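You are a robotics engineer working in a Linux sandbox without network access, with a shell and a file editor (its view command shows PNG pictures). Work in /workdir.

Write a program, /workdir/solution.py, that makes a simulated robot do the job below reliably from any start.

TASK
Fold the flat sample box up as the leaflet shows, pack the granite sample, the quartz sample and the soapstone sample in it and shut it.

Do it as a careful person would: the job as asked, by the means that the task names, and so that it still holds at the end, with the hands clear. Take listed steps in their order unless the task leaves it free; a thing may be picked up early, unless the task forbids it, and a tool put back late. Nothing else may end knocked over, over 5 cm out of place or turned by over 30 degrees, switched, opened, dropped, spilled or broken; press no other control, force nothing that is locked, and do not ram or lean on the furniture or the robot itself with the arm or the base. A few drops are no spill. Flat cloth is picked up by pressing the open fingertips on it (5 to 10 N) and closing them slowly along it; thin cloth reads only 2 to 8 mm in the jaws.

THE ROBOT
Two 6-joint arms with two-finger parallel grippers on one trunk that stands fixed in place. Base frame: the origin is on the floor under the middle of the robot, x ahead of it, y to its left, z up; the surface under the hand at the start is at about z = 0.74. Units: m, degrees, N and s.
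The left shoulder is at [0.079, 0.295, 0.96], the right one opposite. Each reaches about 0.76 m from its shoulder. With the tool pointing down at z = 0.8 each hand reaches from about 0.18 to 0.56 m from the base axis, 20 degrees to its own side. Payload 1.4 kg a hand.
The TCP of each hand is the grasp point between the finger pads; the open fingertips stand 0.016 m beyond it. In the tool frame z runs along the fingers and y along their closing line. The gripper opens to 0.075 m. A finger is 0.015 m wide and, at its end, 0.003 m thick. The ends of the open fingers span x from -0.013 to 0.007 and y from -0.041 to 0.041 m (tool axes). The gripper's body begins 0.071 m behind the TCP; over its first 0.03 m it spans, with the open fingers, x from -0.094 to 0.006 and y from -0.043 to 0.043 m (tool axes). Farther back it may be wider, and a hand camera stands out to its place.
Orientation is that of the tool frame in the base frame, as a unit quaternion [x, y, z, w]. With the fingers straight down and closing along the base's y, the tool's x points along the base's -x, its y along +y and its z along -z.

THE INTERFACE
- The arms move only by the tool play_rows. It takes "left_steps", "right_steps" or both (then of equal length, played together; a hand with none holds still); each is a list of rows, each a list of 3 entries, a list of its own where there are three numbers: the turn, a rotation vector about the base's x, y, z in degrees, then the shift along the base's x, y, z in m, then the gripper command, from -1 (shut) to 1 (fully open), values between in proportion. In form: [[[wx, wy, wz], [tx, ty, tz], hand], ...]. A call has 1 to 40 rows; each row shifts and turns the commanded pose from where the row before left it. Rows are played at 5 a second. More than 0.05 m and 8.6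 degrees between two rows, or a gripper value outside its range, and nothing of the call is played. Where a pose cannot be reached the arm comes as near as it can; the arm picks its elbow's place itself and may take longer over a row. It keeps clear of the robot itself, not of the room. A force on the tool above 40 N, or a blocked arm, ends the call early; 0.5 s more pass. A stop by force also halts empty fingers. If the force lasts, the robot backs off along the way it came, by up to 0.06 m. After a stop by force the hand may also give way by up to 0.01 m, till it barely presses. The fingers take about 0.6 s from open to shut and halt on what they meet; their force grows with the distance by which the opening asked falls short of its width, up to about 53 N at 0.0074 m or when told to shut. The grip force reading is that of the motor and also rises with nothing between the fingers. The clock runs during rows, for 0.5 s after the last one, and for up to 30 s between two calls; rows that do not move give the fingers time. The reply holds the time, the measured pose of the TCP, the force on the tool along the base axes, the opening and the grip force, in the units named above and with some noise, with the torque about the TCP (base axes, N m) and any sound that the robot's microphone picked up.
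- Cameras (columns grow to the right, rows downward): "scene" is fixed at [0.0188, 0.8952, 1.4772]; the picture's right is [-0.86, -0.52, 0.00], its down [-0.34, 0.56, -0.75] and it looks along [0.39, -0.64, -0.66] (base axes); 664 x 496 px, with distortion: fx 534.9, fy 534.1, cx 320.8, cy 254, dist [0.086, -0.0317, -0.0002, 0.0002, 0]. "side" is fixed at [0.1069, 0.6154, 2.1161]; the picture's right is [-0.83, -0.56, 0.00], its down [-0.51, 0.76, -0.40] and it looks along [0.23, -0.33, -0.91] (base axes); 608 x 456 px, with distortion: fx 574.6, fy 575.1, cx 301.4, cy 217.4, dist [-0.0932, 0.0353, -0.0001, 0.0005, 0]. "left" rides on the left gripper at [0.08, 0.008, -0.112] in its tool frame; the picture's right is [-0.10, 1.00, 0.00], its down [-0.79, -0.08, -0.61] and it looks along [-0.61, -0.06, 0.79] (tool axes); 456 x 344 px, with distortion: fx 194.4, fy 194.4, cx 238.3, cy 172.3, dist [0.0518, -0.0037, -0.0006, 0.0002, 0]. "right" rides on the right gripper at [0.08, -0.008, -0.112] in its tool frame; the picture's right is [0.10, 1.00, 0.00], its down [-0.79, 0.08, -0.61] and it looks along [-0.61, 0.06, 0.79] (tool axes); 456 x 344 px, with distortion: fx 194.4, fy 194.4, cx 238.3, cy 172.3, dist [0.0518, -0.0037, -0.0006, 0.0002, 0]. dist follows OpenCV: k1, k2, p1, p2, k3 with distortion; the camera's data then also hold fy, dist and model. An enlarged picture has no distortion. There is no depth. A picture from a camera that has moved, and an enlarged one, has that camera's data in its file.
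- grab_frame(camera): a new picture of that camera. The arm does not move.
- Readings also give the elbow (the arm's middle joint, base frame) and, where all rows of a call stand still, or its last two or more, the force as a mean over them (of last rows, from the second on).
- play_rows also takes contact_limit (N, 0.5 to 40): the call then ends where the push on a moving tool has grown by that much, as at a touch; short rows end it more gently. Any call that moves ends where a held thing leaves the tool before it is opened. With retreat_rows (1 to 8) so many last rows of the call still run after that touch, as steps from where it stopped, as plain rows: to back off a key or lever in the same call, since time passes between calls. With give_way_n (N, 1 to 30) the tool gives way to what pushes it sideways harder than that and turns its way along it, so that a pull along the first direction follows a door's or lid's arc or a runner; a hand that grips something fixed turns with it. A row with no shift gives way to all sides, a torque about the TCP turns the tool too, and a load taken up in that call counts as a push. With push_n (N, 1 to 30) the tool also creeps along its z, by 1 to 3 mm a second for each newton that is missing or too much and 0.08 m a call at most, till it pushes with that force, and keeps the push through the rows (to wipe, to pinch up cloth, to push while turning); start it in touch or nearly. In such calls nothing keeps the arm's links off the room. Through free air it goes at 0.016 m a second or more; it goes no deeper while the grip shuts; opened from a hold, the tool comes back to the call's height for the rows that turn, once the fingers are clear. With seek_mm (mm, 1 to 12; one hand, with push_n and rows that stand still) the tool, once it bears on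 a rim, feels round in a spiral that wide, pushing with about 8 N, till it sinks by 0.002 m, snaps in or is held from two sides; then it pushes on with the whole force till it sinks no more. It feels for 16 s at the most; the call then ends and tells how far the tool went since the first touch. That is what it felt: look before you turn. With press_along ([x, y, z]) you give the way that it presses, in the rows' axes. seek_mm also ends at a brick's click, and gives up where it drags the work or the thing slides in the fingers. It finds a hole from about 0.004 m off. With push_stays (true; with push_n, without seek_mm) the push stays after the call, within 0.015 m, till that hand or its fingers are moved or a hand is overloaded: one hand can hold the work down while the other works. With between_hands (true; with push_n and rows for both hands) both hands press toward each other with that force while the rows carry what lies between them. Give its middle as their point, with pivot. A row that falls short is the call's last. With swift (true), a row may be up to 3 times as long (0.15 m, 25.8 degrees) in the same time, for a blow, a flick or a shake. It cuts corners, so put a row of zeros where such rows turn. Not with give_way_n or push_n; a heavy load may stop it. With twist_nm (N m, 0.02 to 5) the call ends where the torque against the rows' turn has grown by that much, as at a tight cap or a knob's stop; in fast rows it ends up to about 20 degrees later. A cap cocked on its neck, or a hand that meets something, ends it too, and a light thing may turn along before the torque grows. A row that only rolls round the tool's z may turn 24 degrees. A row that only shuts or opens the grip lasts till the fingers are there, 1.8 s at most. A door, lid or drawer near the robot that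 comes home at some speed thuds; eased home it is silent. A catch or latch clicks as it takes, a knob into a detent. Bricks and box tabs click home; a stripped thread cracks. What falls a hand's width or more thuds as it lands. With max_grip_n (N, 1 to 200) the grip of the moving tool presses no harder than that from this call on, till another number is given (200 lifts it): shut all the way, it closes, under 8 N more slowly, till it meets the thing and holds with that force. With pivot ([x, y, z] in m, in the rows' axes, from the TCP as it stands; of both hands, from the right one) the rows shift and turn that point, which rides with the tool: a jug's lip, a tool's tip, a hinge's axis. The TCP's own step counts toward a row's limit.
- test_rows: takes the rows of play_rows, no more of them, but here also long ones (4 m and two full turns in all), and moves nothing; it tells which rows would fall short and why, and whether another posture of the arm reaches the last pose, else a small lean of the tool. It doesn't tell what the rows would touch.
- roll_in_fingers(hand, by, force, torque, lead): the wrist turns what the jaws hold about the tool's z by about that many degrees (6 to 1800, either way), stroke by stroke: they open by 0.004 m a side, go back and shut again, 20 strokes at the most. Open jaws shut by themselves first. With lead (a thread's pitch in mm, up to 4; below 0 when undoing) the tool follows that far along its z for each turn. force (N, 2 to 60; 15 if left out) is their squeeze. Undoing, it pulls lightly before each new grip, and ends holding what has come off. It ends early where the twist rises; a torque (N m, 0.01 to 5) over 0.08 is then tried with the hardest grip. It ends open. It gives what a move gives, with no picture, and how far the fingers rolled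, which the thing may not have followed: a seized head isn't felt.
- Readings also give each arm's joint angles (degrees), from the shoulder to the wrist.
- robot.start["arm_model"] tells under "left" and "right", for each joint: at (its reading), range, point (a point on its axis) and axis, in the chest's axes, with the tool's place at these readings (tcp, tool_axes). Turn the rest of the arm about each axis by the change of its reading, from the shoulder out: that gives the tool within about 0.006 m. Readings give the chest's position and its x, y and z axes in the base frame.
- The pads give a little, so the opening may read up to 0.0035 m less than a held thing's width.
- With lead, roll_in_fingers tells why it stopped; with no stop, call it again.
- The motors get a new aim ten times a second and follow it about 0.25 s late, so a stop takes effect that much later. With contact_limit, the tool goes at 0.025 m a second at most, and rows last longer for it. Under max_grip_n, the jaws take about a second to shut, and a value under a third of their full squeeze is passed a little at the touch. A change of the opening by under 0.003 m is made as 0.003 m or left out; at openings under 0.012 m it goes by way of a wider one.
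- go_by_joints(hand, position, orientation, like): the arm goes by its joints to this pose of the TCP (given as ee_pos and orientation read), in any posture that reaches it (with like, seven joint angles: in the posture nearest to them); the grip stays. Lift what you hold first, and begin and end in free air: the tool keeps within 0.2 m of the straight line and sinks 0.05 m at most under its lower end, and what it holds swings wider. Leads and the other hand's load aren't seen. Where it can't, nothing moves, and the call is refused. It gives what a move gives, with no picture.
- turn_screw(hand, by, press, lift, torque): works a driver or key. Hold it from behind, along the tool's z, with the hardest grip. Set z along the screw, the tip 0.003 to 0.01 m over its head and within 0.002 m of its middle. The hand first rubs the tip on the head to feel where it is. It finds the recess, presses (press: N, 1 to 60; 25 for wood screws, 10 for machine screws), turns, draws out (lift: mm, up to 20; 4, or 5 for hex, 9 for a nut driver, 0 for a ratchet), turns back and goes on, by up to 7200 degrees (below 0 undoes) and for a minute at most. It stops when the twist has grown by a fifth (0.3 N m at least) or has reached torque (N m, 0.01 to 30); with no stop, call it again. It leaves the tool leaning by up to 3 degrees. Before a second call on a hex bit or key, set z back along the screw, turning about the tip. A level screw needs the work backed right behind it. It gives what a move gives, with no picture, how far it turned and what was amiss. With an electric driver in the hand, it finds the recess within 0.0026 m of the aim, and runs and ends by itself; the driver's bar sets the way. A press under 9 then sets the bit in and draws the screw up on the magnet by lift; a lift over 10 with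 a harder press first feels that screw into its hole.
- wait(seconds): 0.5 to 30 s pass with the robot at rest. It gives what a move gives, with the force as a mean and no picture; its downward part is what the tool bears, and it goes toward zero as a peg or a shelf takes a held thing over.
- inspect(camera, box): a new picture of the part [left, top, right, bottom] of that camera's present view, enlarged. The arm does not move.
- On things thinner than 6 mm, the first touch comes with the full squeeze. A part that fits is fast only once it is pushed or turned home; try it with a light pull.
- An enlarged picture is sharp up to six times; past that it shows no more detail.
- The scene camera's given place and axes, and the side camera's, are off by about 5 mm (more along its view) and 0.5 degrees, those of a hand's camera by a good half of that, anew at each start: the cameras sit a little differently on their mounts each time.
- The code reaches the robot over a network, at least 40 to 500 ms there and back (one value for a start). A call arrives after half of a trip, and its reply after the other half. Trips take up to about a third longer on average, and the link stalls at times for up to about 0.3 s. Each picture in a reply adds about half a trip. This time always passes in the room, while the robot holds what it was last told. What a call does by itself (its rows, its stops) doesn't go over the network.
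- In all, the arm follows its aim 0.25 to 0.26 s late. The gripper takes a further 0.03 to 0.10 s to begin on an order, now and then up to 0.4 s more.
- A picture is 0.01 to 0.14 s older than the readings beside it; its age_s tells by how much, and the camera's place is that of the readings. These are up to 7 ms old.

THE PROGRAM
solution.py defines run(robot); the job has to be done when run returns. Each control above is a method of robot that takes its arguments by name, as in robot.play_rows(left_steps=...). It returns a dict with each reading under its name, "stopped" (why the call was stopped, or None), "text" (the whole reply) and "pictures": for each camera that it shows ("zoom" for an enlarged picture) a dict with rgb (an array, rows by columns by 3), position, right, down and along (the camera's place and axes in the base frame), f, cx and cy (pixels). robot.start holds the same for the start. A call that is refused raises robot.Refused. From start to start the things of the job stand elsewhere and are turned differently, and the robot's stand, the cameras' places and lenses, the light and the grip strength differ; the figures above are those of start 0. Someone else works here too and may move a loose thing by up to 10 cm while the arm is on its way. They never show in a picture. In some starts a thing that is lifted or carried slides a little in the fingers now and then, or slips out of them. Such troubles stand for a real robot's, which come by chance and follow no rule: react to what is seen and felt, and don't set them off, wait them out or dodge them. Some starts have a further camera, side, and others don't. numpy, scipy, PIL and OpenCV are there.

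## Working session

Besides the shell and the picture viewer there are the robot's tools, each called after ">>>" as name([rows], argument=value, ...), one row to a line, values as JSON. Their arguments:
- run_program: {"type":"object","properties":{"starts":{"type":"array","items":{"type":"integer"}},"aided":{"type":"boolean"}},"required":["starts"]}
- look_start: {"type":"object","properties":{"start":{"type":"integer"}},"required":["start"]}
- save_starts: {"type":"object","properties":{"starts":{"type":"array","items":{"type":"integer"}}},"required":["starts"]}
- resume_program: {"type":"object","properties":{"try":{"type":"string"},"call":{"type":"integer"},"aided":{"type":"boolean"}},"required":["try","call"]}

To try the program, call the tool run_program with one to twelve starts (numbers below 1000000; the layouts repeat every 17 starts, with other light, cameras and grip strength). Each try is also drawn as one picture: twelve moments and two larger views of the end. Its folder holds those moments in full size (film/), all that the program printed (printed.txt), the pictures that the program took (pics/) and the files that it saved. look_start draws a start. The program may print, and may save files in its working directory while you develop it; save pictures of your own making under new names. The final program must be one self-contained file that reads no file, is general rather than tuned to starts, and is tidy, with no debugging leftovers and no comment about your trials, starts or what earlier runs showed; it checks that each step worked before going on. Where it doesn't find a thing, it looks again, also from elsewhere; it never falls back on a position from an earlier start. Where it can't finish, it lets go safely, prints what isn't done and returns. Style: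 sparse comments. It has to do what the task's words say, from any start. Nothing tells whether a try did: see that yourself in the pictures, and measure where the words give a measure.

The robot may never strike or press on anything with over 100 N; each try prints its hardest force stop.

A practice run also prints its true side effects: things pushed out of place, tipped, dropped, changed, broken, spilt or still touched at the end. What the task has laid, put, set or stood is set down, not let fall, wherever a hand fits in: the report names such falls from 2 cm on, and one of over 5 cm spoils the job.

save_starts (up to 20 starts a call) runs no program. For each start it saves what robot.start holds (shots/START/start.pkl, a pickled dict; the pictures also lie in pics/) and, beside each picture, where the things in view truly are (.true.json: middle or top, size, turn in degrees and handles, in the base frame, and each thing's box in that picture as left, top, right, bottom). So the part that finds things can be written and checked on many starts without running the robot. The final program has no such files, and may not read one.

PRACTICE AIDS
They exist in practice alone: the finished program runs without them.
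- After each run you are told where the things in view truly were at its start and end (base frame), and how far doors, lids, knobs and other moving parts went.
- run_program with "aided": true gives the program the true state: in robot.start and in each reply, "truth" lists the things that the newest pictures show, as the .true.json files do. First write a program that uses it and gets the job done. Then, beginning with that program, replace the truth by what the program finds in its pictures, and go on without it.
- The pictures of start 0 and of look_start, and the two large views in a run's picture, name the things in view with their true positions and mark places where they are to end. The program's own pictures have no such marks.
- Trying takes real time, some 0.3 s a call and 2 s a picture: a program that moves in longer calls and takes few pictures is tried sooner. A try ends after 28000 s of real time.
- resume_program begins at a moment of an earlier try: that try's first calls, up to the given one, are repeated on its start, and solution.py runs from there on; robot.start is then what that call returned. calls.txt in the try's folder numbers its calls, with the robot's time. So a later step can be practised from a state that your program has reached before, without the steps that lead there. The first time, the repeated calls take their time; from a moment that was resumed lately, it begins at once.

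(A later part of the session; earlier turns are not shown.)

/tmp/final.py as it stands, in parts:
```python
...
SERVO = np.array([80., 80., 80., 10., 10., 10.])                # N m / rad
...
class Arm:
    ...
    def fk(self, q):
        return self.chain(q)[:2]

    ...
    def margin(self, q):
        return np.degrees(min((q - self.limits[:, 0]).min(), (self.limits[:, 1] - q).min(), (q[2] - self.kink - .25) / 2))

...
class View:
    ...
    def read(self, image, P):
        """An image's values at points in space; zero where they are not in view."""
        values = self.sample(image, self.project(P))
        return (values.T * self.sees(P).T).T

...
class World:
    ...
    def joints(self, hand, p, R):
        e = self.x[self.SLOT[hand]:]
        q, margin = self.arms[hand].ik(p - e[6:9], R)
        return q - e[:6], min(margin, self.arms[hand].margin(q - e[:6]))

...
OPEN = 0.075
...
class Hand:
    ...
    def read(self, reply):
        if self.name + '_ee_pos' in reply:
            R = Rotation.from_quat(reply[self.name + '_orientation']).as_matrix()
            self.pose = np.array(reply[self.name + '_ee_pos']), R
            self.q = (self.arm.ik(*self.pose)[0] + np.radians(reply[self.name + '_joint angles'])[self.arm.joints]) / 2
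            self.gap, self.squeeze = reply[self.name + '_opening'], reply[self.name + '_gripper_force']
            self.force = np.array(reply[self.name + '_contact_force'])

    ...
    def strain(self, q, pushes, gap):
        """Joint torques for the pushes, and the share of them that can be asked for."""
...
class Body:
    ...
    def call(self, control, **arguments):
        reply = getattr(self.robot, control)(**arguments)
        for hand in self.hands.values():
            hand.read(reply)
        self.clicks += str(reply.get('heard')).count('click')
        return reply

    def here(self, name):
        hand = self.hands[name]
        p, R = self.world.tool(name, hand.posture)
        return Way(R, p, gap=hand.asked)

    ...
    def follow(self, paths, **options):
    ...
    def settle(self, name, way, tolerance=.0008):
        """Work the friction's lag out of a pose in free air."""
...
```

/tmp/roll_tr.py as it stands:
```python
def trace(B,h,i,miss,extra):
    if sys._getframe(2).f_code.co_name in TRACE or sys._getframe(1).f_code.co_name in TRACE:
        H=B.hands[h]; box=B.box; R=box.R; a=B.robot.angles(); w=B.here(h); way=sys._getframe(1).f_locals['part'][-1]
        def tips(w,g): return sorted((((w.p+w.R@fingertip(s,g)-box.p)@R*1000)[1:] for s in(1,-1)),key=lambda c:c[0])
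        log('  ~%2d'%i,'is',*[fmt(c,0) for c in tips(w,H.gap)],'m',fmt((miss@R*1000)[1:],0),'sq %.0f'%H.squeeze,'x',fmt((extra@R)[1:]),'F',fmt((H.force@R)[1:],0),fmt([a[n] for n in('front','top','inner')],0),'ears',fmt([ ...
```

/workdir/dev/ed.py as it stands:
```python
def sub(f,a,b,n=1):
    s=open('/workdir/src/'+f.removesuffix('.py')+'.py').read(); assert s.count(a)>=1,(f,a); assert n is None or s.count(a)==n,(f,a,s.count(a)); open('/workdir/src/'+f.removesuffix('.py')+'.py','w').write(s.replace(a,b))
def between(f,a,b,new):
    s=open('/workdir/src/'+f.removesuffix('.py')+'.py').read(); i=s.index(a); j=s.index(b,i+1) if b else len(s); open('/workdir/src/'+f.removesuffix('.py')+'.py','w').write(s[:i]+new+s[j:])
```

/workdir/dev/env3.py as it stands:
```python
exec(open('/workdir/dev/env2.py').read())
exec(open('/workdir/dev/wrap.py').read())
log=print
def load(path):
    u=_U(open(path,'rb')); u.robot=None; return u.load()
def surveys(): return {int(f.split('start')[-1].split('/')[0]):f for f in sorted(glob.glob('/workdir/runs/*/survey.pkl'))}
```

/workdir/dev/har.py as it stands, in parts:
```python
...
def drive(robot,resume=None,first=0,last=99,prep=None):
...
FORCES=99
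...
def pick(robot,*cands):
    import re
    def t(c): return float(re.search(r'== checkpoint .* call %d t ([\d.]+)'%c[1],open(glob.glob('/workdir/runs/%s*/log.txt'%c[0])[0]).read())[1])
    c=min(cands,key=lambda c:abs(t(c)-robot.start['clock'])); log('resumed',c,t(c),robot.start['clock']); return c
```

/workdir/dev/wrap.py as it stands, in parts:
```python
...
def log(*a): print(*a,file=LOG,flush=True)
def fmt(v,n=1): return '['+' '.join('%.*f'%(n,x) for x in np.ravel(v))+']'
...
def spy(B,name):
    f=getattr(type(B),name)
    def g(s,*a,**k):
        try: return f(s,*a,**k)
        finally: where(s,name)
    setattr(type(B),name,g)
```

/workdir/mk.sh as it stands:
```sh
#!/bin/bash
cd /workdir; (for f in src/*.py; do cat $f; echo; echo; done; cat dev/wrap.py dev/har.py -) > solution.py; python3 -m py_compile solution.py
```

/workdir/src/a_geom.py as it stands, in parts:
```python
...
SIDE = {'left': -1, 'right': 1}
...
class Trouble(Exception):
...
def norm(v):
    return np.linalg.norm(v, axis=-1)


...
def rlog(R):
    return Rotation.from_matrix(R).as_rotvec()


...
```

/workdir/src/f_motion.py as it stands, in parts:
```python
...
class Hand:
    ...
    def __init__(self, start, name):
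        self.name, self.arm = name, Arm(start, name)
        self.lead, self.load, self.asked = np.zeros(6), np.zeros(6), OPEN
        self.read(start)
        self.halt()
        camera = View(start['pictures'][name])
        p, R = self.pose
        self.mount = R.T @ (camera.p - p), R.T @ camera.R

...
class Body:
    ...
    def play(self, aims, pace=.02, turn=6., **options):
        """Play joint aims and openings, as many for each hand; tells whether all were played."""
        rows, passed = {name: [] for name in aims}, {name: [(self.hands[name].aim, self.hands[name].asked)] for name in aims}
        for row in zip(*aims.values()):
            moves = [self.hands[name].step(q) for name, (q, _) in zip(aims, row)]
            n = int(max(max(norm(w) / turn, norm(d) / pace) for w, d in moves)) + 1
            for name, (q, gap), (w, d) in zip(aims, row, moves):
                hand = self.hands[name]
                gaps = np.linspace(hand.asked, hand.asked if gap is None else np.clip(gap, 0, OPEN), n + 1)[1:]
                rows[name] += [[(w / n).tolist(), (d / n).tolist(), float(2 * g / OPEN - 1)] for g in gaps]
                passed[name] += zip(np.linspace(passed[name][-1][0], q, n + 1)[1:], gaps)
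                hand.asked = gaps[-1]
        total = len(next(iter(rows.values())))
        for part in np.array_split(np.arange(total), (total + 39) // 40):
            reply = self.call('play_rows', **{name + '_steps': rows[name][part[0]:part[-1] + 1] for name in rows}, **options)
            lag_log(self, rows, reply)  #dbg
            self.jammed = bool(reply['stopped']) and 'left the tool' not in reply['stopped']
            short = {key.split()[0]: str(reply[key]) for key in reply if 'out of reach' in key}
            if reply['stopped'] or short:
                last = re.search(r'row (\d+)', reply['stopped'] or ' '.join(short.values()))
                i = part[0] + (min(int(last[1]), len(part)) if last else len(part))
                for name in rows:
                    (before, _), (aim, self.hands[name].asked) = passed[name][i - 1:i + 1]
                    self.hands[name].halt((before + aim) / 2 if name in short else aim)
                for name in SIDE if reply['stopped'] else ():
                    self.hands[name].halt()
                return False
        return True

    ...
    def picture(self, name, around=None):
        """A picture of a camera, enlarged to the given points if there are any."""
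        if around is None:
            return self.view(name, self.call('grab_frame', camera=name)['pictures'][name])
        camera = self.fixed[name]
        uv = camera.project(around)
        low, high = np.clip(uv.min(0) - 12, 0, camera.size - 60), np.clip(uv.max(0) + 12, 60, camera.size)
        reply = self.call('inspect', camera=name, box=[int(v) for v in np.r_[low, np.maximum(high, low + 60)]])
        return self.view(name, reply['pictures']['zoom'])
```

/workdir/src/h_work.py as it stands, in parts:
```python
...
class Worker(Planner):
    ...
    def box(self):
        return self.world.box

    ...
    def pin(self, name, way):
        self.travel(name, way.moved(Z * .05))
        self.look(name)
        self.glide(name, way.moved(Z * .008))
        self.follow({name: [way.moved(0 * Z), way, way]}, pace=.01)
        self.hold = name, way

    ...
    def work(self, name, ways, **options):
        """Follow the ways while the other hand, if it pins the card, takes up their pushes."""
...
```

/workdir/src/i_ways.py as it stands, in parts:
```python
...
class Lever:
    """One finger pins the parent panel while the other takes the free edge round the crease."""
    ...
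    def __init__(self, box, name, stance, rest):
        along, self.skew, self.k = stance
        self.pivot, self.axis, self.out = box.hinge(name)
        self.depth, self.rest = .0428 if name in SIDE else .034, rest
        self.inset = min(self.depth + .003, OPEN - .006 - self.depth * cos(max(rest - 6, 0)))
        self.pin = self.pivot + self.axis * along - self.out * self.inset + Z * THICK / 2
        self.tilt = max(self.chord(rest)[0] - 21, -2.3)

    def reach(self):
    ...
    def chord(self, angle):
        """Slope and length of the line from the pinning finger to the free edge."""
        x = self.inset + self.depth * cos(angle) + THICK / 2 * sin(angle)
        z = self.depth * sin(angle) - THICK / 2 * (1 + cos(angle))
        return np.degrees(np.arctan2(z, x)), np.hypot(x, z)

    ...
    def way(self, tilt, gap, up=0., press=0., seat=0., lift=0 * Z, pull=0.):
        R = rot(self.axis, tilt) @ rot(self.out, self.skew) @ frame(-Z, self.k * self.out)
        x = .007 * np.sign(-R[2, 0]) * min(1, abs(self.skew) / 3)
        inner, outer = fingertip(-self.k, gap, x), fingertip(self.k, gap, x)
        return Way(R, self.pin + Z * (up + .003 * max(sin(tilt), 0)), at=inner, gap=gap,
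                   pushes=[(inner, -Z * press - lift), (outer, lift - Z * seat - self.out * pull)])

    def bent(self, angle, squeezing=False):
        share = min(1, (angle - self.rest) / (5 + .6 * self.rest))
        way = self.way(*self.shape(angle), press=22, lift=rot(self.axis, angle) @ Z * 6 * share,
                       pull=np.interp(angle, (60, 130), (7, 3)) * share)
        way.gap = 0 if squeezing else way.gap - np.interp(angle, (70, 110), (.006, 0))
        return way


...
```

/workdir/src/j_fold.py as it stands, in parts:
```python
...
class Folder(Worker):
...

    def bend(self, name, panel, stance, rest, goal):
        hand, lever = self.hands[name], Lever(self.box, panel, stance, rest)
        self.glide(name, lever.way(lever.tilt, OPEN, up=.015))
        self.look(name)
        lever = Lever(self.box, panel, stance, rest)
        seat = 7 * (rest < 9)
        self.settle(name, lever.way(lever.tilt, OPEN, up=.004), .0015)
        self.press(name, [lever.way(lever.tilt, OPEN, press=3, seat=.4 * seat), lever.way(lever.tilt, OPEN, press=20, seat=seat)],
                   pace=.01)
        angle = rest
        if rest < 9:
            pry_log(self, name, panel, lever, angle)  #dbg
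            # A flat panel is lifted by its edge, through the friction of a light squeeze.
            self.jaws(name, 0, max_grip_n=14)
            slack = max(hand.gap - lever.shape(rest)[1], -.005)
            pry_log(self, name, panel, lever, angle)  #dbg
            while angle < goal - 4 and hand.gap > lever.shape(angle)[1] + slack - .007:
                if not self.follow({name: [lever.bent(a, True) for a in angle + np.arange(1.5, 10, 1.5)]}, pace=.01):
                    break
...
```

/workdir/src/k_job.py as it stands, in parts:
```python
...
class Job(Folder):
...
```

```bash
cd /workdir; cat > /tmp/an3.py <<'E'
exec(open('/workdir/dev/off.py').read())
for f in sorted(glob.glob('/workdir/runs/106*/')):
    cks=sorted(glob.glob(f+'ck_*.pkl'),key=lambda s:int(s.split('_')[-1][:-4]))
    B=load(cks[-1])[0]; x=B.world.x
    print(f.split('/')[-2],'L',fmt(np.degrees(x[:6])),'R',fmt(np.degrees(x[15:21])))
B=load('/workdir/runs/106_start43405/ck_430.pkl')[0]
for run,n in (('106_start43405',430),):
  for name,st in (('left wing',(0,0,1)),('right wing',(0,16,1)),('right wing',(0,0,-1)),('flap',(0,0,-1))):
    L=Lever(B.box,name,st,0); H=B.hands['left']
    for w in (L.way(L.tilt,OPEN,press=20,seat=7),L.bent(10,True),L.bent(36,True),Lever(B.box,name,st,60).bent(160)):
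        q,m=B.world.joints('left',w.p,w.R); load_,share=H.strain(q,w.pushes,w.gap); aim=q+share*load_/SERVO
        print(name,st,'q',fmt(np.degrees(q),0),'m %.0f'%m,'lag',fmt(np.degrees(aim-q)),'share %.2f'%share,'d %.0f'%(norm(H.arm.fk(aim)[0]-H.arm.fk(q)[0])*1000),'%.0f'%np.degrees(norm(rlog(H.arm.fk(aim)[1]@H.arm.fk(q)[1].T))),'aim margin %.0f'%H.arm.margin(aim))
print(np.degrees(H.arm.limits).T,np.degrees(H.arm.kink))
E
python3 /tmp/an3.py; grep -h "was blocked" runs/09*/log.txt runs/10*/log.txt | wc -l; grep -A1 "was blocked" runs/106*/log.txt | grep " F #" | cut -c1-170
```

```text
106_start10948 L [0.2 -2.0 0.8 3.0 -0.9 -2.5] R [-0.5 -1.4 0.8 0.5 -0.6 0.9]
106_start17379 L [-0.3 -2.3 1.4 -1.2 -1.9 2.1] R [0.5 -1.5 0.5 -1.4 1.6 -0.3]
106_start17824 L [-0.2 -2.2 1.0 3.7 0.7 0.7] R [-0.3 -1.3 0.1 5.1 -1.4 -0.3]
106_start2042 L [-0.1 -2.0 1.0 -2.4 -1.8 2.1] R [-0.2 -1.2 -0.7 -0.1 -1.6 0.1]
106_start25002 L [-0.1 -1.9 0.7 0.6 -0.7 -1.4] R [-0.0 -2.4 1.1 3.4 0.0 1.2]
106_start32456 L [0.0 -2.4 1.7 0.8 -1.1 -0.8] R [0.3 -1.4 0.3 -1.5 1.2 2.6]
106_start3647 L [-0.2 -1.6 -0.0 1.3 0.1 -2.6] R [-0.2 -1.2 0.3 1.5 -1.9 4.5]
106_start36942 L [0.6 -2.2 0.8 -2.2 1.8 0.4] R [0.1 -0.9 0.3 -2.8 0.8 3.5]
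106_start43405 L [-0.0 -2.3 2.2 -10.0 -0.4 3.9] R [-0.1 -1.8 0.8 -1.2 -0.5 -0.7]
106_start45227 L [0.6 -1.8 1.0 1.7 1.8 -0.8] R [-0.0 -1.6 0.3 2.0 -0.7 0.9]
106_start45430 L [-0.1 -2.0 0.3 0.3 0.4 -0.9] R [0.4 -2.3 1.3 -4.8 0.3 1.4]
106_start48125 L [0.2 -1.9 0.8 1.1 0.5 -1.0] R [-0.3 -1.8 0.9 1.2 -0.8 -2.6]
left wing (0, 0, 1) q [22 69 51 72 89 -70] m 12 lag [0.0 7.8 3.0 -13.3 -5.0 -1.2] share 1.00 d 85 6 aim margin 13
left wing (0, 0, 1) q [23 62 64 61 92 -69] m 18 lag [0.7 6.8 3.7 -3.2 -6.7 1.5] share 1.00 d 81 10 aim margin 20
left wing (0, 0, 1) q [25 51 86 39 98 -67] m 29 lag [0.8 6.8 4.3 3.0 -8.7 2.7] share 1.00 d 101 17 aim margin 31
left wing (0, 0, 1) q [31 43 116 1 109 -65] m 44 lag [0.3 6.5 4.0 10.7 -12.3 3.2] share 1.00 d 127 24 aim margin 46
right wing (0, 16, 1) q [14 29 137 17 76 104] m 10 lag [0.0 5.0 2.5 2.0 11.6 1.3] share 1.00 d 69 15 aim margin 13
right wing (0, 16, 1) q [13 31 131 26 74 103] m 11 lag [-0.8 3.6 0.3 -5.7 10.4 3.9] share 1.00 d 46 11 aim margin 11
right wing (0, 16, 1) q [11 38 117 46 71 100] m 14 lag [-0.8 3.6 0.0 -12.1 10.1 4.8] share 1.00 d 62 13 aim margin 13
right wing (0, 16, 1) q [9 59 85 78 68 96] m 10 lag [-0.3 2.9 0.0 -16.0 6.7 2.9] share 0.75 d 71 14 aim margin 19
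right wing (0, 0, -1) q [37 35 119 35 92 -55] m 45 lag [0.0 5.1 2.2 -7.3 -8.0 -1.0] share 1.00 d 45 8 aim margin 47
right wing (0, 0, -1) q [35 37 113 42 89 -57] m 43 lag [-0.7 3.9 0.5 -12.0 -3.1 -3.6] share 1.00 d 47 9 aim margin 43
right wing (0, 0, -1) q [31 45 99 60 82 -61] m 28 lag [-0.6 3.6 0.2 -16.0 -0.3 -4.1] share 0.92 d 68 13 aim margin 35
right wing (0, 0, -1) q [25 68 62 92 75 -71] m -4 lag [-0.2 2.6 0.1 -16.0 1.2 -2.8] share 0.62 d 74 14 aim margin 12
flap (0, 0, -1) q [29 60 70 61 92 28] m 21 lag [0.0 6.9 2.5 -14.9 -0.5 0.4] share 1.00 d 73 6 aim margin 22
flap (0, 0, -1) q [27 57 75 57 88 26] m 24 lag [-1.6 5.9 2.8 -7.8 3.7 -2.7] share 1.00 d 61 4 aim margin 25
flap (0, 0, -1) q [22 51 86 46 76 22] m 29 lag [-1.6 5.8 2.9 -5.4 7.9 -3.8] share 1.00 d 69 8 aim margin 30
flap (0, 0, -1) q [11 50 97 33 57 13] m 35 lag [-0.7 5.5 2.4 -4.8 15.6 -3.7] share 1.00 d 82 16 aim margin 36
[[-148.  -88.    2.  -88.    2. -118.]
 [ 173.  118.  175.   88.  178.  118.]] 13.760355088505605
18
runs/106_start43405/log.txt-    F #458 work press ask [-0 -0 27] read [5 -2 2] off [-8 2 1] q [22 68 50 74 91 -68] l lag 0mm 0deg q[0 0 0 0 0 0]
runs/106_start43405/log.txt-    F #470 work press ask [-0 -0 27] read [8 -4 3] off [-4 2 -2] q [22 71 44 75 90 -68] l lag 0mm 0deg q[0 0 0 0 0 0]
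runs/106_start43405/log.txt-    F #485 work press ask [-0 -0 27] read [3 -2 2] off [-5 3 2] q [22 65 57 70 91 -70] l lag 0mm 0deg q[0 0 0 0 0 0]
runs/106_start43405/log.txt-    F #531 work press ask [-0 -0 27] read [8 -4 2] off [-2 -0 -0] q [22 69 49 72 91 -68] l lag 0mm 0deg q[0 0 0 0 0 0]
runs/106_start43405/log.txt-    F #607 work press ask [-0 -0 27] read [8 -3 3] off [-9 3 0] q [22 71 44 77 91 -69] l lag 0mm 0deg q[0 0 0 0 0 0]
runs/106_start43405/log.txt-    F #652 work press ask [-0 -0 27] read [6 -4 2] off [-4 3 -1] q [23 70 47 75 92 -68] l lag 0mm 0deg q[0 0 0 0 0 0]
runs/106_start43405/log.txt-    F #796 work press ask [-0 -0 19] read [1 0 1] off [-7 -0 3] q [15 28 136 19 75 104] l lag 0mm 0deg q[0 0 0 0 0 0]
runs/106_start43405/log.txt-    F #876 bend crease ask [-7 -0 22] read [-1 -0 1] off [-9 -4 3] q [11 32 128 29 72 98] l lag 0mm 0deg q[0 0 0 0 0 0]
runs/106_start43405/log.txt-    F #887 work press ask [-0 -0 19] read [0 -1 2] off [-10 -5 3] q [13 29 134 21 73 98] l lag 0mm 0deg q[0 0 0 0 0 0]
runs/106_start43405/log.txt-    F #955 work press ask [-0 -0 19] read [0 -1 1] off [-9 -1 4] q [13 28 136 19 74 101] l lag 0mm 0deg q[0 0 0 0 0 0]
runs/106_start43405/log.txt-    F #1020 work press ask [-0 -0 19] read [-1 0 2] off [-9 -2 4] q [13 28 136 19 74 100] l lag 0mm 0deg q[0 0 0 0 0 0]
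```

```bash
cd /workdir; python3 - <<'E'
exec(open('/workdir/dev/ed.py').read())
sub('f_motion',"""        self.lead, self.load, self.asked = np.zeros(6), np.zeros(6), OPEN
""","""        self.lead, self.load, self.asked, self.swinging = np.zeros(6), np.zeros(6), OPEN, False
""")
sub('f_motion',"""                hand.asked = gaps[-1]
        total""","""                hand.asked = gaps[-1]
                hand.swinging = abs(q - passed[name][-7:][0][0]).max() > .07
        total""")
sub('f_motion',"""        if around is None:
            return self.view""","""        if name in SIDE and self.hands[name].swinging:
            self.hands[name].swinging = False
            self.call('wait', seconds=1.5)
        if around is None:
            return self.view""")
sub('i_ways',"""        self.tilt = max(self.chord(rest)[0] - 21, -2.3)
""","""        self.tilt, self.firmness = max(self.chord(rest)[0] - 21, -2.3), 1
""")
sub('i_ways',"""pushes=[(inner, -Z * press - lift), (outer, lift - Z * seat - self.out * pull)])""",
"""pushes=[(inner, -Z * press * self.firmness - lift), (outer, lift - Z * seat * self.firmness - self.out * pull)])""")
between('j_fold',"""        seat = 7 * (rest < 9)
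""","""        angle = rest
""","""        self.straddle(name, lever, 7 * (rest < 9))
""")
sub('j_fold',"""    def bend(self, name, panel, stance, rest, goal):
""","""    def straddle(self, name, lever, seat):
        \"\"\"Set the fingers down on either side of the crease; anew and more lightly if the arm balks at the push.\"\"\"
        for lever.firmness in 1, .75, .6:
            self.settle(name, lever.way(lever.tilt, OPEN, up=.004), .0015)
            touch = [lever.way(lever.tilt, OPEN, press=press, seat=seat * share) for press, share in ((3, .4), (9, .6))]
            self.work(name, touch, pace=.01)
            log('   touch', fmt((self.here(name).p - touch[0].p) @ self.box.R * 1000))  #dbg
            lever.pin[2] += np.clip((self.here(name).p - touch[0].p)[2] - .002, 0, .005)
            if self.follow({name: [lever.way(lever.tilt, OPEN, press=20, seat=seat)]}, pace=.01) and norm(self.hands[name].force) < 36:
                return
        raise Trouble('the %s hand met too much resistance' % name)

    def bend(self, name, panel, stance, rest, goal):
""")
E
grep -n "def bend" -A12 src/j_fold.py; cat dev/ed.py; grep -n "self.press(" src/*.py
```

```text
65:    def bend(self, name, panel, stance, rest, goal):
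66-        hand, lever = self.hands[name], Lever(self.box, panel, stance, rest)
67-        self.glide(name, lever.way(lever.tilt, OPEN, up=.015))
68-        self.look(name)
69-        lever = Lever(self.box, panel, stance, rest)
70-        self.straddle(name, lever, 7 * (rest < 9))
71-        angle = rest
72-        if rest < 9:
73-            pry_log(self, name, panel, lever, angle)  #dbg
74-            # A flat panel is lifted by its edge, through the friction of a light squeeze.
75-            self.jaws(name, 0, max_grip_n=14)
76-            slack = max(hand.gap - lever.shape(rest)[1], -.005)
77-            pry_log(self, name, panel, lever, angle)  #dbg
def sub(f,a,b,n=1):
    s=open('/workdir/src/'+f.removesuffix('.py')+'.py').read(); assert s.count(a)>=1,(f,a); assert n is None or s.count(a)==n,(f,a,s.count(a)); open('/workdir/src/'+f.removesuffix('.py')+'.py','w').write(s.replace(a,b))
def between(f,a,b,new):
    s=open('/workdir/src/'+f.removesuffix('.py')+'.py').read(); i=s.index(a); j=s.index(b,i+1) if b else len(s); open('/workdir/src/'+f.removesuffix('.py')+'.py','w').write(s[:i]+new+s[j:])
src/j_fold.py:277:            self.press('left', [way(0, 8, .009, press=press) for press in (10, 15, 20, 24, 28, 28, 28)])
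```

```bash
cd /workdir; python3 - <<'E'
exec(open('/workdir/dev/ed.py').read())
sub('j_fold',"""        for lever.firmness in 1, .75, .6:
""","""        for firmness in 1, .75, .6:
            lever.firmness = firmness
""")
E
echo "Hand.swinging=False" >> dev/wrap.py
(cat /tmp/roll_tr.py; cat <<'E'

TRACE={'roll_front'}; FORCES=36
_lock=Job.lock_front; N=[0]
def lock(B,stance):
    N[0]+=1
    if N[0]==1: raise Trouble('forced')
    TRACE.add('roll_front'); return _lock(B,stance)
Job.lock_front=lock
_roll=Job.roll_front
def roll(B,stance):
    if N[0]: TRACE.add('roll_front')
    else: TRACE.clear()
    return _roll(B,stance)
Job.roll_front=roll
def prep(B): spy(B,'let_go'); spy(B,'free')
def run(robot): drive(robot,pick(robot,('106_start17379',194),('106_start2042',209),('106_start17824',177)),3,3,prep)
E
) | ./mk.sh
```

```text
(no output)
```

>>> resume_program(try="106_start17379", call=194, aided=true)

```text
start 17379: the program ran to its end; ended at 781 s after 249 calls; force stops 0; side effects: none; picture: runs/115_start17379/film.png
truly, at the start (base frame, m): flat sample box middle [0.427, 0.203, 0.741], turned -82.0 degrees; granite sample middle [0.448, -0.008, 0.764], turned -106.0 degrees; flat sample box inside top [0.429, 0.203, 0.743], turned -82.0 degrees; quartz sample middle [0.424, -0.082, 0.764], turned -111.0 degrees; soapstone sample middle [0.4, -0.156, 0.764], turned -107.0 degrees; stone sample board middle [0.424, -0.082, 0.747], turned -108.0 degrees; flat sample box right front ear middle [0.339, 0.072, 0.741], turned to -0.0 degrees (shut 90.0, open 0.0); flat sample box wall top middle [0.3, 0.186, 0.741], turned to -0.0 degrees (shut 90.0, open 0.0); flat sample box inner wall middle [0.276, 0.183, 0.741], turned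 to 0.0 degrees (shut 90.0, open 0.0); flat sample box front wall middle [0.325, 0.189, 0.741], turned to -0.0 degrees (shut 90.0, open 0.0); flat sample box right side middle [0.443, 0.086, 0.741], turned to 0.0 degrees (shut 90.0, open 0.0); flat sample box left front ear middle [0.307, 0.306, 0.741], turned to -0.0 degrees (shut 90.0, open 0.0); flat sample box left side middle [0.411, 0.32, 0.741], turned to 0.0 degrees (shut 90.0, open 0.0); flat sample box right back ear middle [0.545, 0.1, 0.741], turned to 0.0 degrees (shut 90.0, open 0.0); flat sample box back wall middle [0.53, 0.217, 0.741], turned to -0.0 degrees (shut 90.0, open 0.0); scrap tray middle [0.65, -0.145, 0.753], turned -90.0 degrees
truly, at the end (base frame, m): flat sample box middle [0.387, 0.368, 0.742], turned 180.0 degrees; granite sample middle [0.448, -0.008, 0.764], turned -106.0 degrees; flat sample box inside top [0.387, 0.366, 0.743], turned 180.0 degrees; quartz sample middle [0.424, -0.083, 0.764], turned -111.0 degrees; soapstone sample middle [0.4, -0.157, 0.764], turned -107.0 degrees; flat sample box wall top middle [0.387, 0.446, 0.784], turned to 93.9 degrees (shut 90.0, open 0.0); flat sample box front wall middle [0.387, 0.45, 0.763], turned to 89.3 degrees (shut 90.0, open 0.0); flat sample box inner wall middle [0.387, 0.443, 0.763], turned to 85.2 degrees (shut 90.0, open 0.0); flat sample box right front ear middle [0.317, 0.446, 0.763], turned to 89.5 degrees (shut 90.0, open 0.0); flat sample box left front ear middle [0.456, 0.446, 0.763], turned to 89.5 degrees (shut 90.0, open 0.0); flat sample box right side middle [0.29, 0.368, 0.763], turned to 89.7 degrees (shut 90.0, open 0.0); flat sample box left side middle [0.483, 0.368, 0.763], turned to 89.7 degrees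 (shut 90.0, open 0.0); flat sample box right back ear middle [0.314, 0.289, 0.763], turned to 88.2 degrees (shut 90.0, open 0.0); flat sample box left back ear middle [0.459, 0.289, 0.763], turned to 87.5 degrees (shut 90.0, open 0.0); flat sample box back wall middle [0.386, 0.265, 0.742], turned to 0.3 degrees (shut 90.0, open 0.0); flat sample box lid middle [0.386, 0.167, 0.742], turned to -0.4 degrees (shut 90.0, open 0.0)
truly, parts that move: flat sample box right front ear turns from 90 (shut) to 0 (open) degrees: -0 at the start, -0 to 114.5 on the way, 89.5 at the end; flat sample box wall top turns from 90 (shut) to 0 (open) degrees: -0 at the start, -0.4 to 98.2 on the way, 93.9 at the end; flat sample box inner wall turns from 90 (shut) to 0 (open) degrees: 0 at the start, -0.1 to 110.1 on the way, 85.2 at the end; flat sample box front wall turns from 90 (shut) to 0 (open) degrees: -0 at the start, -0 to 91.7 on the way, 89.3 at the end; flat sample box right side turns from 90 (shut) to 0 (open) degrees: 0 at the start, 0 to 90.2 on the way, 89.7 at the end; flat sample box left front ear turns from 90 (shut) to 0 (open) degrees: -0 at the start, -0 to 108.4 on the way, 89.5 at the end; flat sample box left side turns from 90 (shut) to 0 (open) degrees: 0 at the start, 0 to 91.9 on the way, 89.7 at the end; flat sample box right back ear turns from 90 (shut) to 0 (open) degrees: 0 at the start, 0 to 88.5 on the way, 88.2 at the end
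DONE
```

```bash
cd /workdir; ./lg "" 170
```

```text
#### 115_start17379
resumed ('106_start17379', 194) 385.8 386.2
bench [0.371 0.366 -180.000] 0.58 cost 0.45 
drag left ('right', 0, 0, -1) 3 3 [0.012 0.013 0.552]
front (15, -1) ('right', 0.055, 50, 1) 0.51
  propped #215 tip [70 41 19] gap 55.2 sq 0 F [0 -2 14] 76 88
  lifted #232 tip [-2 -120 60] gap 55.9 sq 3 F [0 -6 0] 24 13 11
  look #236 le 0.68  [-2 0 -0]   OFF right=7
  lifted #247 tip [-2 -101 79] gap 55.4 sq 2 F [-4 -8 -2] 48 9 7
TROUBLE forced
   at #310 front=88 top=85 inner=79 left=90 lfe=90 lbe=88 right=90 rfe=90 rbe=88
   @ free #315 true [375 363] 180.0 est [371 361] -180.3 l tip [367 439 105] F [-1 -1 -2] r tip [304 332 19] F [0 1 13] r lag 137mm 22deg q[-0 6 3 12 2 1]
   @ free #319 true [375 363] 180.0 est [371 361] -180.3 l tip [368 439 106] F [0 -2 -2] r tip [301 305 98] F [0 2 -2] r lag 13mm 1deg q[0 -1 -1 1 -0 -0]
   @ let_go #322 true [375 363] 180.0 est [371 361] -180.3 l tip [196 538 267] F [0 0 -2] r tip [327 -345 270] F [4 0 2] r lag 6mm 1deg q[-0 -1 1 0 -0 0]
  look #352 rileleleleleleririscsi 0.68  [-2 -1 -0] 54/52 46/56 51/41 sc 302 446 [60 45 45] OFF top=-10 inner=10
  stone granite 0.63 err [-3 -1] -1 true [-75 370 24] 0
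  stone quartz 0.67 err [1 -3] 2 true [-52 445 24] 0
  stone soapstone 0.62 err [1 -4] -0 true [-28 519 24] 0
bench [0.383 0.366 -180.000] 0.51 cost 0.24 
drag left ('left', 0, 0, 1) 2 2 [-0.010 -0.004 -0.108]
front (15, -1) ('right', 0.055, 50, 1) 0.51
  propped #373 tip [70 44 19] gap 55.2 sq 0 F [4 3 14] 80 89
  ~ 0 is [-103 30] [-40 70] m [2 1] sq 0 x [0.0 0.0] F [-3 -0] [55 56 41] ears [87 87 80 89] box -0
  ~ 2 is [-97 34] [-33 74] m [0 -0] sq 0 x [0.2 0.1] F [-2 -2] [66 56 41] ears [87 88 80 90] box -0
  ~ 4 is [-91 36] [-27 76] m [-1 -1] sq 0 x [0.2 0.0] F [-6 -1] [78 54 40] ears [91 89 80 90] box -0
  ~ 6 is [-86 37] [-23 78] m [0 -1] sq 0 x [0.2 -0.1] F [-7 -1] [87 51 39] ears [100 89 80 90] box -0
  ~ 8 is [-77 42] [-40 68] m [-8 -6] sq 1 x [0.2 -0.3] F [-0 2] [90 50 39] ears [98 90 81 88] box 6
  ~ 0 is [-88 32] [-49 40] m [3 4] sq 1 x [0.0 0.0] F [2 3] [81 62 59] ears [88 89 87 88] box 5
  ~ 2 is [-89 29] [-50 36] m [3 3] sq 1 x [0.3 1.3] F [1 4] [81 66 60] ears [89 89 88 88] box 5
  ~ 4 is [-87 27] [-50 32] m [2 2] sq 1 x [0.7 2.0] F [0 3] [83 70 62] ears [89 89 89 89] box 5
  ~ 6 is [-84 27] [-50 31] m [-1 -1] sq 1 x [1.0 2.4] F [-0 3] [83 69 65] ears [89 89 89 89] box 5
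  ~ 8 is [-82 24] [-51 27] m [-2 -2] sq 1 x [1.0 1.5] F [-0 3] [85 74 66] ears [89 89 89 89] box 5
  ~10 is [-79 18] [-51 21] m [-5 1] sq 0 x [0.8 0.4] F [0 3] [87 81 67] ears [89 89 89 89] box 5
  ~12 is [-79 17] [-56 19] m [-4 -0] sq 2 x [0.3 0.8] F [-0 3] [88 84 72] ears [89 89 89 89] box 5
  ~14 is [-78 17] [-60 18] m [-4 -2] sq 4 x [-0.1 0.4] F [-0 4] [88 87 76] ears [90 90 89 89] box 5
  ~16 is [-78 17] [-61 18] m [-5 -3] sq 25 x [-0.5 -0.5] F [4 4] [88 84 80] ears [90 90 89 89] box 5
  ~18 is [-77 17] [-63 18] m [-7 -3] sq 41 x [-1.2 -2.2] F [3 3] [89 78 91] ears [90 90 89 89] box 5
  ~18 is [-77 16] [-63 18] m [-6 -3] sq 38 x [-1.9 -3.9] F [5 8] [89 76 93] ears [90 90 89 89] box 5
  ~18 is [-78 17] [-64 18] m [-6 -4] sq 36 x [-1.9 -4.2] F [4 7] [89 75 94] ears [90 90 89 89] box 5
  ~18 is [-78 17] [-64 18] m [-6 -4] sq 35 x [-1.9 -4.3] F [5 8] [89 75 96] ears [90 90 89 89] box 5
  ~20 is [-78 17] [-66 18] m [-6 -4] sq 33 x [-1.8 -4.4] F [5 7] [89 70 104] ears [90 90 89 89] box 5
  ~20 is [-78 17] [-67 18] m [-5 -4] sq 29 x [-1.8 -4.5] F [6 7] [90 70 106] ears [90 90 89 89] box 5
  ~20 is [-78 17] [-67 18] m [-5 -4] sq 30 x [-1.7 -4.6] F [3 9] [90 70 106] ears [90 90 89 89] box 5
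  ~20 is [-78 17] [-67 18] m [-5 -4] sq 29 x [-1.6 -4.6] F [6 8] [90 70 106] ears [90 90 89 89] box 5
  squeezed #403 tip [1 -73 18] gap 9.9 sq 55 F [4 6 7] 90 70 106
   settle #406 lock_front [-0.9 -3.5 6.1]
  squeezed #411 tip [2 -77 4] gap 8.5 sq 55 F [3 5 0] 90 70 110
  drawn #413 tip [-1 -79 6] gap 9.2 sq 14 F [-1 -0 32] 90 74 106
   settle #416 lock_front [-0.4 2.8 -5.5]
   #421 play_rows   {'heard': 'click, click'}
   #421 SOUND heard: click, click
  drawn #421 tip [-3 -78 17] gap 9.2 sq 26 F [3 1 35] 90 81 100
  look #427 lesc 0.47  [-4 -1 0] 92/89 85/81 87/98 sc 95 105 [90 72 72] OFF right=-6
   landed [0.1 0.2 -2.7]
     seen [-1.3 -1.9 -2.6]
  seated #438 tip [1 -68 48] gap 39.8 sq 0 F [-2 -1 35] 91 94 85
== checkpoint 3 fold the front wall (392s) call 443 t 780.1 | front=89 top=94 inner=85 left=90 lfe=90 lbe=88 right=90 rfe=90 rbe=88
end front=89 top=94 inner=85 left=90 lfe=90 lbe=88 right=90 rfe=90 rbe=88
```

```bash
cd /workdir; ./mk.sh <<'E'
FORCES=34; SAVE=True
def run(robot): drive(robot,('106_start43405',430),5,7)
E
```

```text
(no output)
```

>>> resume_program(try="106_start43405", call=430, aided=true)

```text
start 43405: the program ran to its end; ended at 1251 s after 297 calls; force stops 0; side effects: none; picture: runs/116_start43405/film.png
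truly, at the start (base frame, m): flat sample box middle [0.418, 0.265, 0.741], turned -108.0 degrees; granite sample middle [0.484, -0.011, 0.764], turned -104.0 degrees; flat sample box inside top [0.42, 0.264, 0.743], turned -108.0 degrees; quartz sample middle [0.462, -0.086, 0.764], turned -109.0 degrees; soapstone sample middle [0.441, -0.161, 0.764], turned -105.0 degrees; flat sample box right front ear middle [0.282, 0.185, 0.741], turned to -0.0 degrees (shut 90.0, open 0.0); flat sample box front wall middle [0.32, 0.296, 0.741], turned to -0.0 degrees (shut 90.0, open 0.0); flat sample box wall top middle [0.296, 0.304, 0.741], turned to -0.0 degrees (shut 90.0, open 0.0); flat sample box right side middle [0.382, 0.152, 0.741], turned to 0.0 degrees (shut 90.0, open 0.0); flat sample box inner wall middle [0.273, 0.311, 0.741], turned to -0.0 degrees (shut 90.0, open 0.0); stone sample board middle [0.462, -0.086, 0.747], turned -106.0 degrees; flat sample box right back ear middle [0.48, 0.121, 0.741], turned to 0.0 degrees (shut 90.0, open 0.0); flat sample box left front ear middle [0.354, 0.409, 0.741], turned to -0.0 degrees (shut 90.0, open 0.0); flat sample box back wall middle [0.517, 0.233, 0.741], turned to -0.0 degrees (shut 90.0, open 0.0); flat sample box left side middle [0.454, 0.378, 0.741], turned to 0.0 degrees (shut 90.0, open 0.0); flat sample box left back ear middle [0.552, 0.346, 0.741], turned to 0.0 degrees (shut 90.0, open 0.0)
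truly, at the end (base frame, m): flat sample box middle [0.387, 0.358, 0.741], turned -174.0 degrees; granite sample middle [0.329, 0.35, 0.753], turned 5.0 degrees; flat sample box inside top [0.387, 0.357, 0.743], turned -174.0 degrees; quartz sample middle [0.44, 0.353, 0.753], turned 6.0 degrees; soapstone sample middle [0.385, 0.351, 0.753], turned 6.0 degrees; flat sample box right front ear middle [0.31, 0.429, 0.763], turned to 89.5 degrees (shut 90.0, open 0.0); flat sample box wall top middle [0.379, 0.436, 0.784], turned to 94.9 degrees (shut 90.0, open 0.0); flat sample box front wall middle [0.378, 0.44, 0.763], turned to 89.3 degrees (shut 90.0, open 0.0); flat sample box inner wall middle [0.379, 0.433, 0.763], turned to 84.1 degrees (shut 90.0, open 0.0); flat sample box right side middle [0.291, 0.348, 0.763], turned to 89.8 degrees (shut 90.0, open 0.0); flat sample box lid flap middle [0.379, 0.428, 0.761], turned to 84.2 degrees (shut 90.0, open 0.0); flat sample box right lid wing middle [0.295, 0.344, 0.765], turned to 88.9 degrees (shut 90.0, open 0.0); flat sample box lid middle [0.387, 0.351, 0.781], turned to 95.2 degrees (shut 90.0, open 0.0); stone sample board middle [0.463, -0.086, 0.747], turned -106.0 degrees; flat sample box left front ear middle [0.448, 0.443, 0.763], turned to 89.5 degrees (shut 90.0, open 0.0); flat sample box right back ear middle [0.323, 0.273, 0.763], turned to 89.3 degrees (shut 90.0, open 0.0)
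truly, parts that move: flat sample box right front ear turns from 90 (shut) to 0 (open) degrees: -0 at the start, -21.9 to 152.5 on the way, 89.5 at the end; flat sample box front wall turns from 90 (shut) to 0 (open) degrees: -0 at the start, -5.1 to 91.5 on the way, 89.3 at the end; flat sample box wall top turns from 90 (shut) to 0 (open) degrees: -0 at the start, -0 to 98.5 on the way, 94.9 at the end; flat sample box right side turns from 90 (shut) to 0 (open) degrees: 0 at the start, 0 to 144.1 on the way, 89.8 at the end; flat sample box inner wall turns from 90 (shut) to 0 (open) degrees: -0 at the start, -0 to 107.2 on the way, 84.1 at the end; flat sample box right back ear turns from 90 (shut) to 0 (open) degrees: 0 at the start, -21.9 to 154.6 on the way, 89.3 at the end; flat sample box left front ear turns from 90 (shut) to 0 (open) degrees: -0 at the start, -13.7 to 167.3 on the way, 89.5 at the end; flat sample box back wall turns from 90 (shut) to 0 (open) degrees: -0 at the start, -0.1 to 90.7 on the way, 87.2 at the end
DONE
```

```bash
cd /workdir; ./lg "" 170
```

```text
#### 116_start43405
crease left wing left (0, 0, 1) 1.00
   touch [2.5 -0.3 5.0]
    F #442 straddle bend ask [-0 -0 27] read [-12 5 34] off [-4 1 5] q [22 73 43 76 90 -69] l lag 107mm 6deg q[0 11 2 -14 -6 -2]
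   touch [-2.6 0.8 1.3]
  bend left wing 0->27 #451 tip [-76 200 14] gap 40.6 sq 0 F [-0 -3 16] 1
   settle #459 straddle [5.1 -1.1 7.1]
   touch [-0.3 1.5 5.0]
  bend left wing 5->41 #468 tip [-84 200 23] gap 67.9 sq 14 F [-6 -3 24] 37
   touch [1.3 1.0 2.6]
  bend left wing 14->91 #482 tip [-68 195 26] gap 46.9 sq 0 F [-0 -3 28] 94
   settle #490 straddle [1.3 0.3 9.2]
   touch [0.4 2.3 2.2]
  bend left wing 43->159 #499 tip [-59 201 17] gap 22.0 sq 1 F [-2 -0 27] 161
crease right wing left (0, 16, 1) 0.46
   touch [-3.0 -2.3 5.5]
   #518 play_rows STOP stopped in row 10 (left hand): the arm was blocked (hand on something outside) {}
    F #518 bend crease ask [-7 -0 22] read [-3 -1 2] off [-5 1 -1] q [13 30 131 26 73 105] l lag 0mm 0deg q[0 0 0 0 0 0]
  bend right wing 0->0 #518 tip [97 210 9] gap 65.0 sq 0 F [3 0 2] 0
   touch [-3.9 -1.8 6.4]
  bend right wing 2->29 #534 tip [80 209 14] gap 41.9 sq 0 F [7 -1 20] 5
   touch [0.0 1.6 4.9]
  bend right wing 10->86 #548 tip [76 214 23] gap 47.0 sq 0 F [9 -2 19] 10
  look #552 lesc 0.62  [-6 -2 -0] 7/10 sc 16 34 [8] 
   touch [-2.1 0.8 5.6]
  bend right wing 7->34 #564 tip [92 214 17] gap 62.2 sq 10 F [11 -2 26] 38
   touch [-2.1 0.1 4.7]
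  bend right wing 15->92 #578 tip [78 212 23] gap 45.2 sq 0 F [9 -1 18] 88
   touch [-2.3 0.8 4.9]
  bend right wing 37->167 #595 tip [61 213 12] gap 11.3 sq 0 F [7 -0 19] 160
crease flap left (0.025, 0, -1) 0.93
   relax #601 left [0.8 1.8 -3.3 2.9 0.1 -0.3]
   settle #606 straddle [4.8 0.4 4.6]
   touch [-7.1 4.0 5.4]
  bend flap 0->36 #616 tip [15 281 21] gap 58.6 sq 10 F [0 6 21] 36
   settle #624 straddle [8.0 -2.2 6.8]
   touch [-3.7 1.0 3.6]
  bend flap 14->91 #630 tip [19 269 27] gap 45.6 sq 0 F [1 5 24] 81
   settle #638 straddle [6.0 -1.6 5.2]
   touch [-0.2 0.7 3.6]
  bend flap 44->102 #643 tip [23 262 21] gap 40.3 sq 0 F [3 4 24] 100
== checkpoint 5 fold the lid's wings and flap (388s) call 648 t 1108.1 | front=89 top=95 inner=84 flap=50 left=90 lfe=90 lbe=88 lw=90 right=90 rfe=90 rbe=88 rw=89
bench [0.371 0.354 -172.000] 0.57 cost 0.20 
drag left ('left', 0, 0, 1) 2 2 [0.006 0.001 -6.247]
swing (0, -30, 1) 0.70
   relax #660 left [0.6 4.0 -4.0 4.3 0.1 1.6]
  swung #670 tip [-6 46 206] gap 2.3 sq 31 F [0 2 -1] 90 9 35
== checkpoint 6 raise the lid (445s) call 678 t 1165.0 | front=89 top=94 inner=84 back=40 flap=49 left=90 lfe=90 lbe=88 lw=90 right=90 rfe=90 rbe=88 rw=89
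sweep (0.04, -15, 1) 0.42
   settle #681 land [1.2 3.1 -5.3]
   landed [0.5 -0.3 -4.7]
  look #687 le 0.46  [-11 -0 -0]   
     seen [2.0 -1.2 -4.7]
  horn set #687 tip [-2 -72 56] gap 40.3 sq 0 F [-0 1 20] 
  over #700 tip [42 -12 81] gap 0.0 sq 45 F [7 11 3] 91 68 49 90 89
  horn 32 #701 tip [-2 -69 55] gap 40.4 sq 0 F [1 -2 24] 91 65 61
        #701 tip [38 -16 91] gap 0.0 sq 45 F [4 9 6] 
  horn 22 #702 tip [-3 -69 55] gap 40.2 sq 0 F [-2 -6 25] 91 62 75
        #702 tip [38 -15 97] gap 0.0 sq 45 F [4 11 9] 
  horn 12 #703 tip [-5 -69 54] gap 40.3 sq 0 F [-0 -6 25] 91 60 88
        #703 tip [37 -13 101] gap 0.0 sq 45 F [1 11 10] 
  horn 4 #704 tip [-6 -69 53] gap 40.3 sq 0 F [2 -3 25] 91 69 111
        #704 tip [37 -18 87] gap 0.0 sq 45 F [1 5 8] 
  horn 4 #705 tip [-6 -69 53] gap 40.3 sq 0 F [0 -5 25] 90 73 113
        #705 tip [37 -18 84] gap 0.0 sq 45 F [4 11 12] 
  horn 4 #706 tip [-6 -69 53] gap 40.4 sq 0 F [1 -4 26] 88 75 112
        #706 tip [36 -19 85] gap 0.0 sq 45 F [-3 3 12] 
  horn 4 #707 tip [-6 -69 53] gap 40.4 sq 0 F [0 -4 26] 86 80 110
        #707 tip [36 -17 81] gap 0.0 sq 44 F [-2 3 14] 
  horn 4 #708 tip [-6 -69 53] gap 40.4 sq 1 F [1 -5 25] 86 80 110
        #708 tip [36 -17 80] gap 0.0 sq 45 F [1 6 14] 
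  horn 4 #709 tip [-6 -69 53] gap 40.4 sq 0 F [1 -4 26] 86 80 110
        #709 tip [36 -17 80] gap 0.0 sq 45 F [-1 3 14] 
  horn 12 #710 tip [-5 -67 54] gap 40.4 sq 1 F [2 1 28] 86 83 114
        #710 tip [35 -17 75] gap 0.0 sq 45 F [2 8 14] 
  horn 22 #711 tip [-3 -68 54] gap 40.4 sq 1 F [2 2 27] 86 86 120
        #711 tip [35 -18 70] gap 0.0 sq 45 F [1 7 13] 
  horn 28 #712 tip [-2 -68 55] gap 40.4 sq 1 F [2 3 26] 86 85 118
        #712 tip [36 -16 64] gap 0.0 sq 46 F [2 5 5] 
  horn off #714 tip [44 -16 54] gap 0.0 sq 46 F [2 4 2] 87 91 88
  look #726 lescsi 0.53  [-6 -1 -0]   OFF rw=-6
  covers [1.00 1.00 1.00] 88 94
== checkpoint 7 shut the lid (546s) call 727 t 1251.2 | front=89 top=95 inner=84 back=87 lid=95 flap=84 left=90 lfe=90 lbe=88 lw=90 right=90 rfe=90 rbe=89 rw=89
end front=89 top=95 inner=84 back=87 lid=95 flap=84 left=90 lfe=90 lbe=88 lw=90 right=90 rfe=90 rbe=89 rw=89
```

```bash
cd /workdir; rm -rf /tmp/src_117; cp -r src /tmp/src_117; ./mk.sh <<'E'
SAVE=True; FORCES=36
def run(robot): drive(robot)
E
python3 -c "
import random; random.seed(117)
print([17*random.randrange(3000,9000)+l for l in (10,11,13,14,16,8,1,2,3,5,7,9)])"
```

```text
[84432, 76273, 73895, 80220, 106691, 73091, 128776, 107629, 148719, 67342, 150695, 124432]
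```

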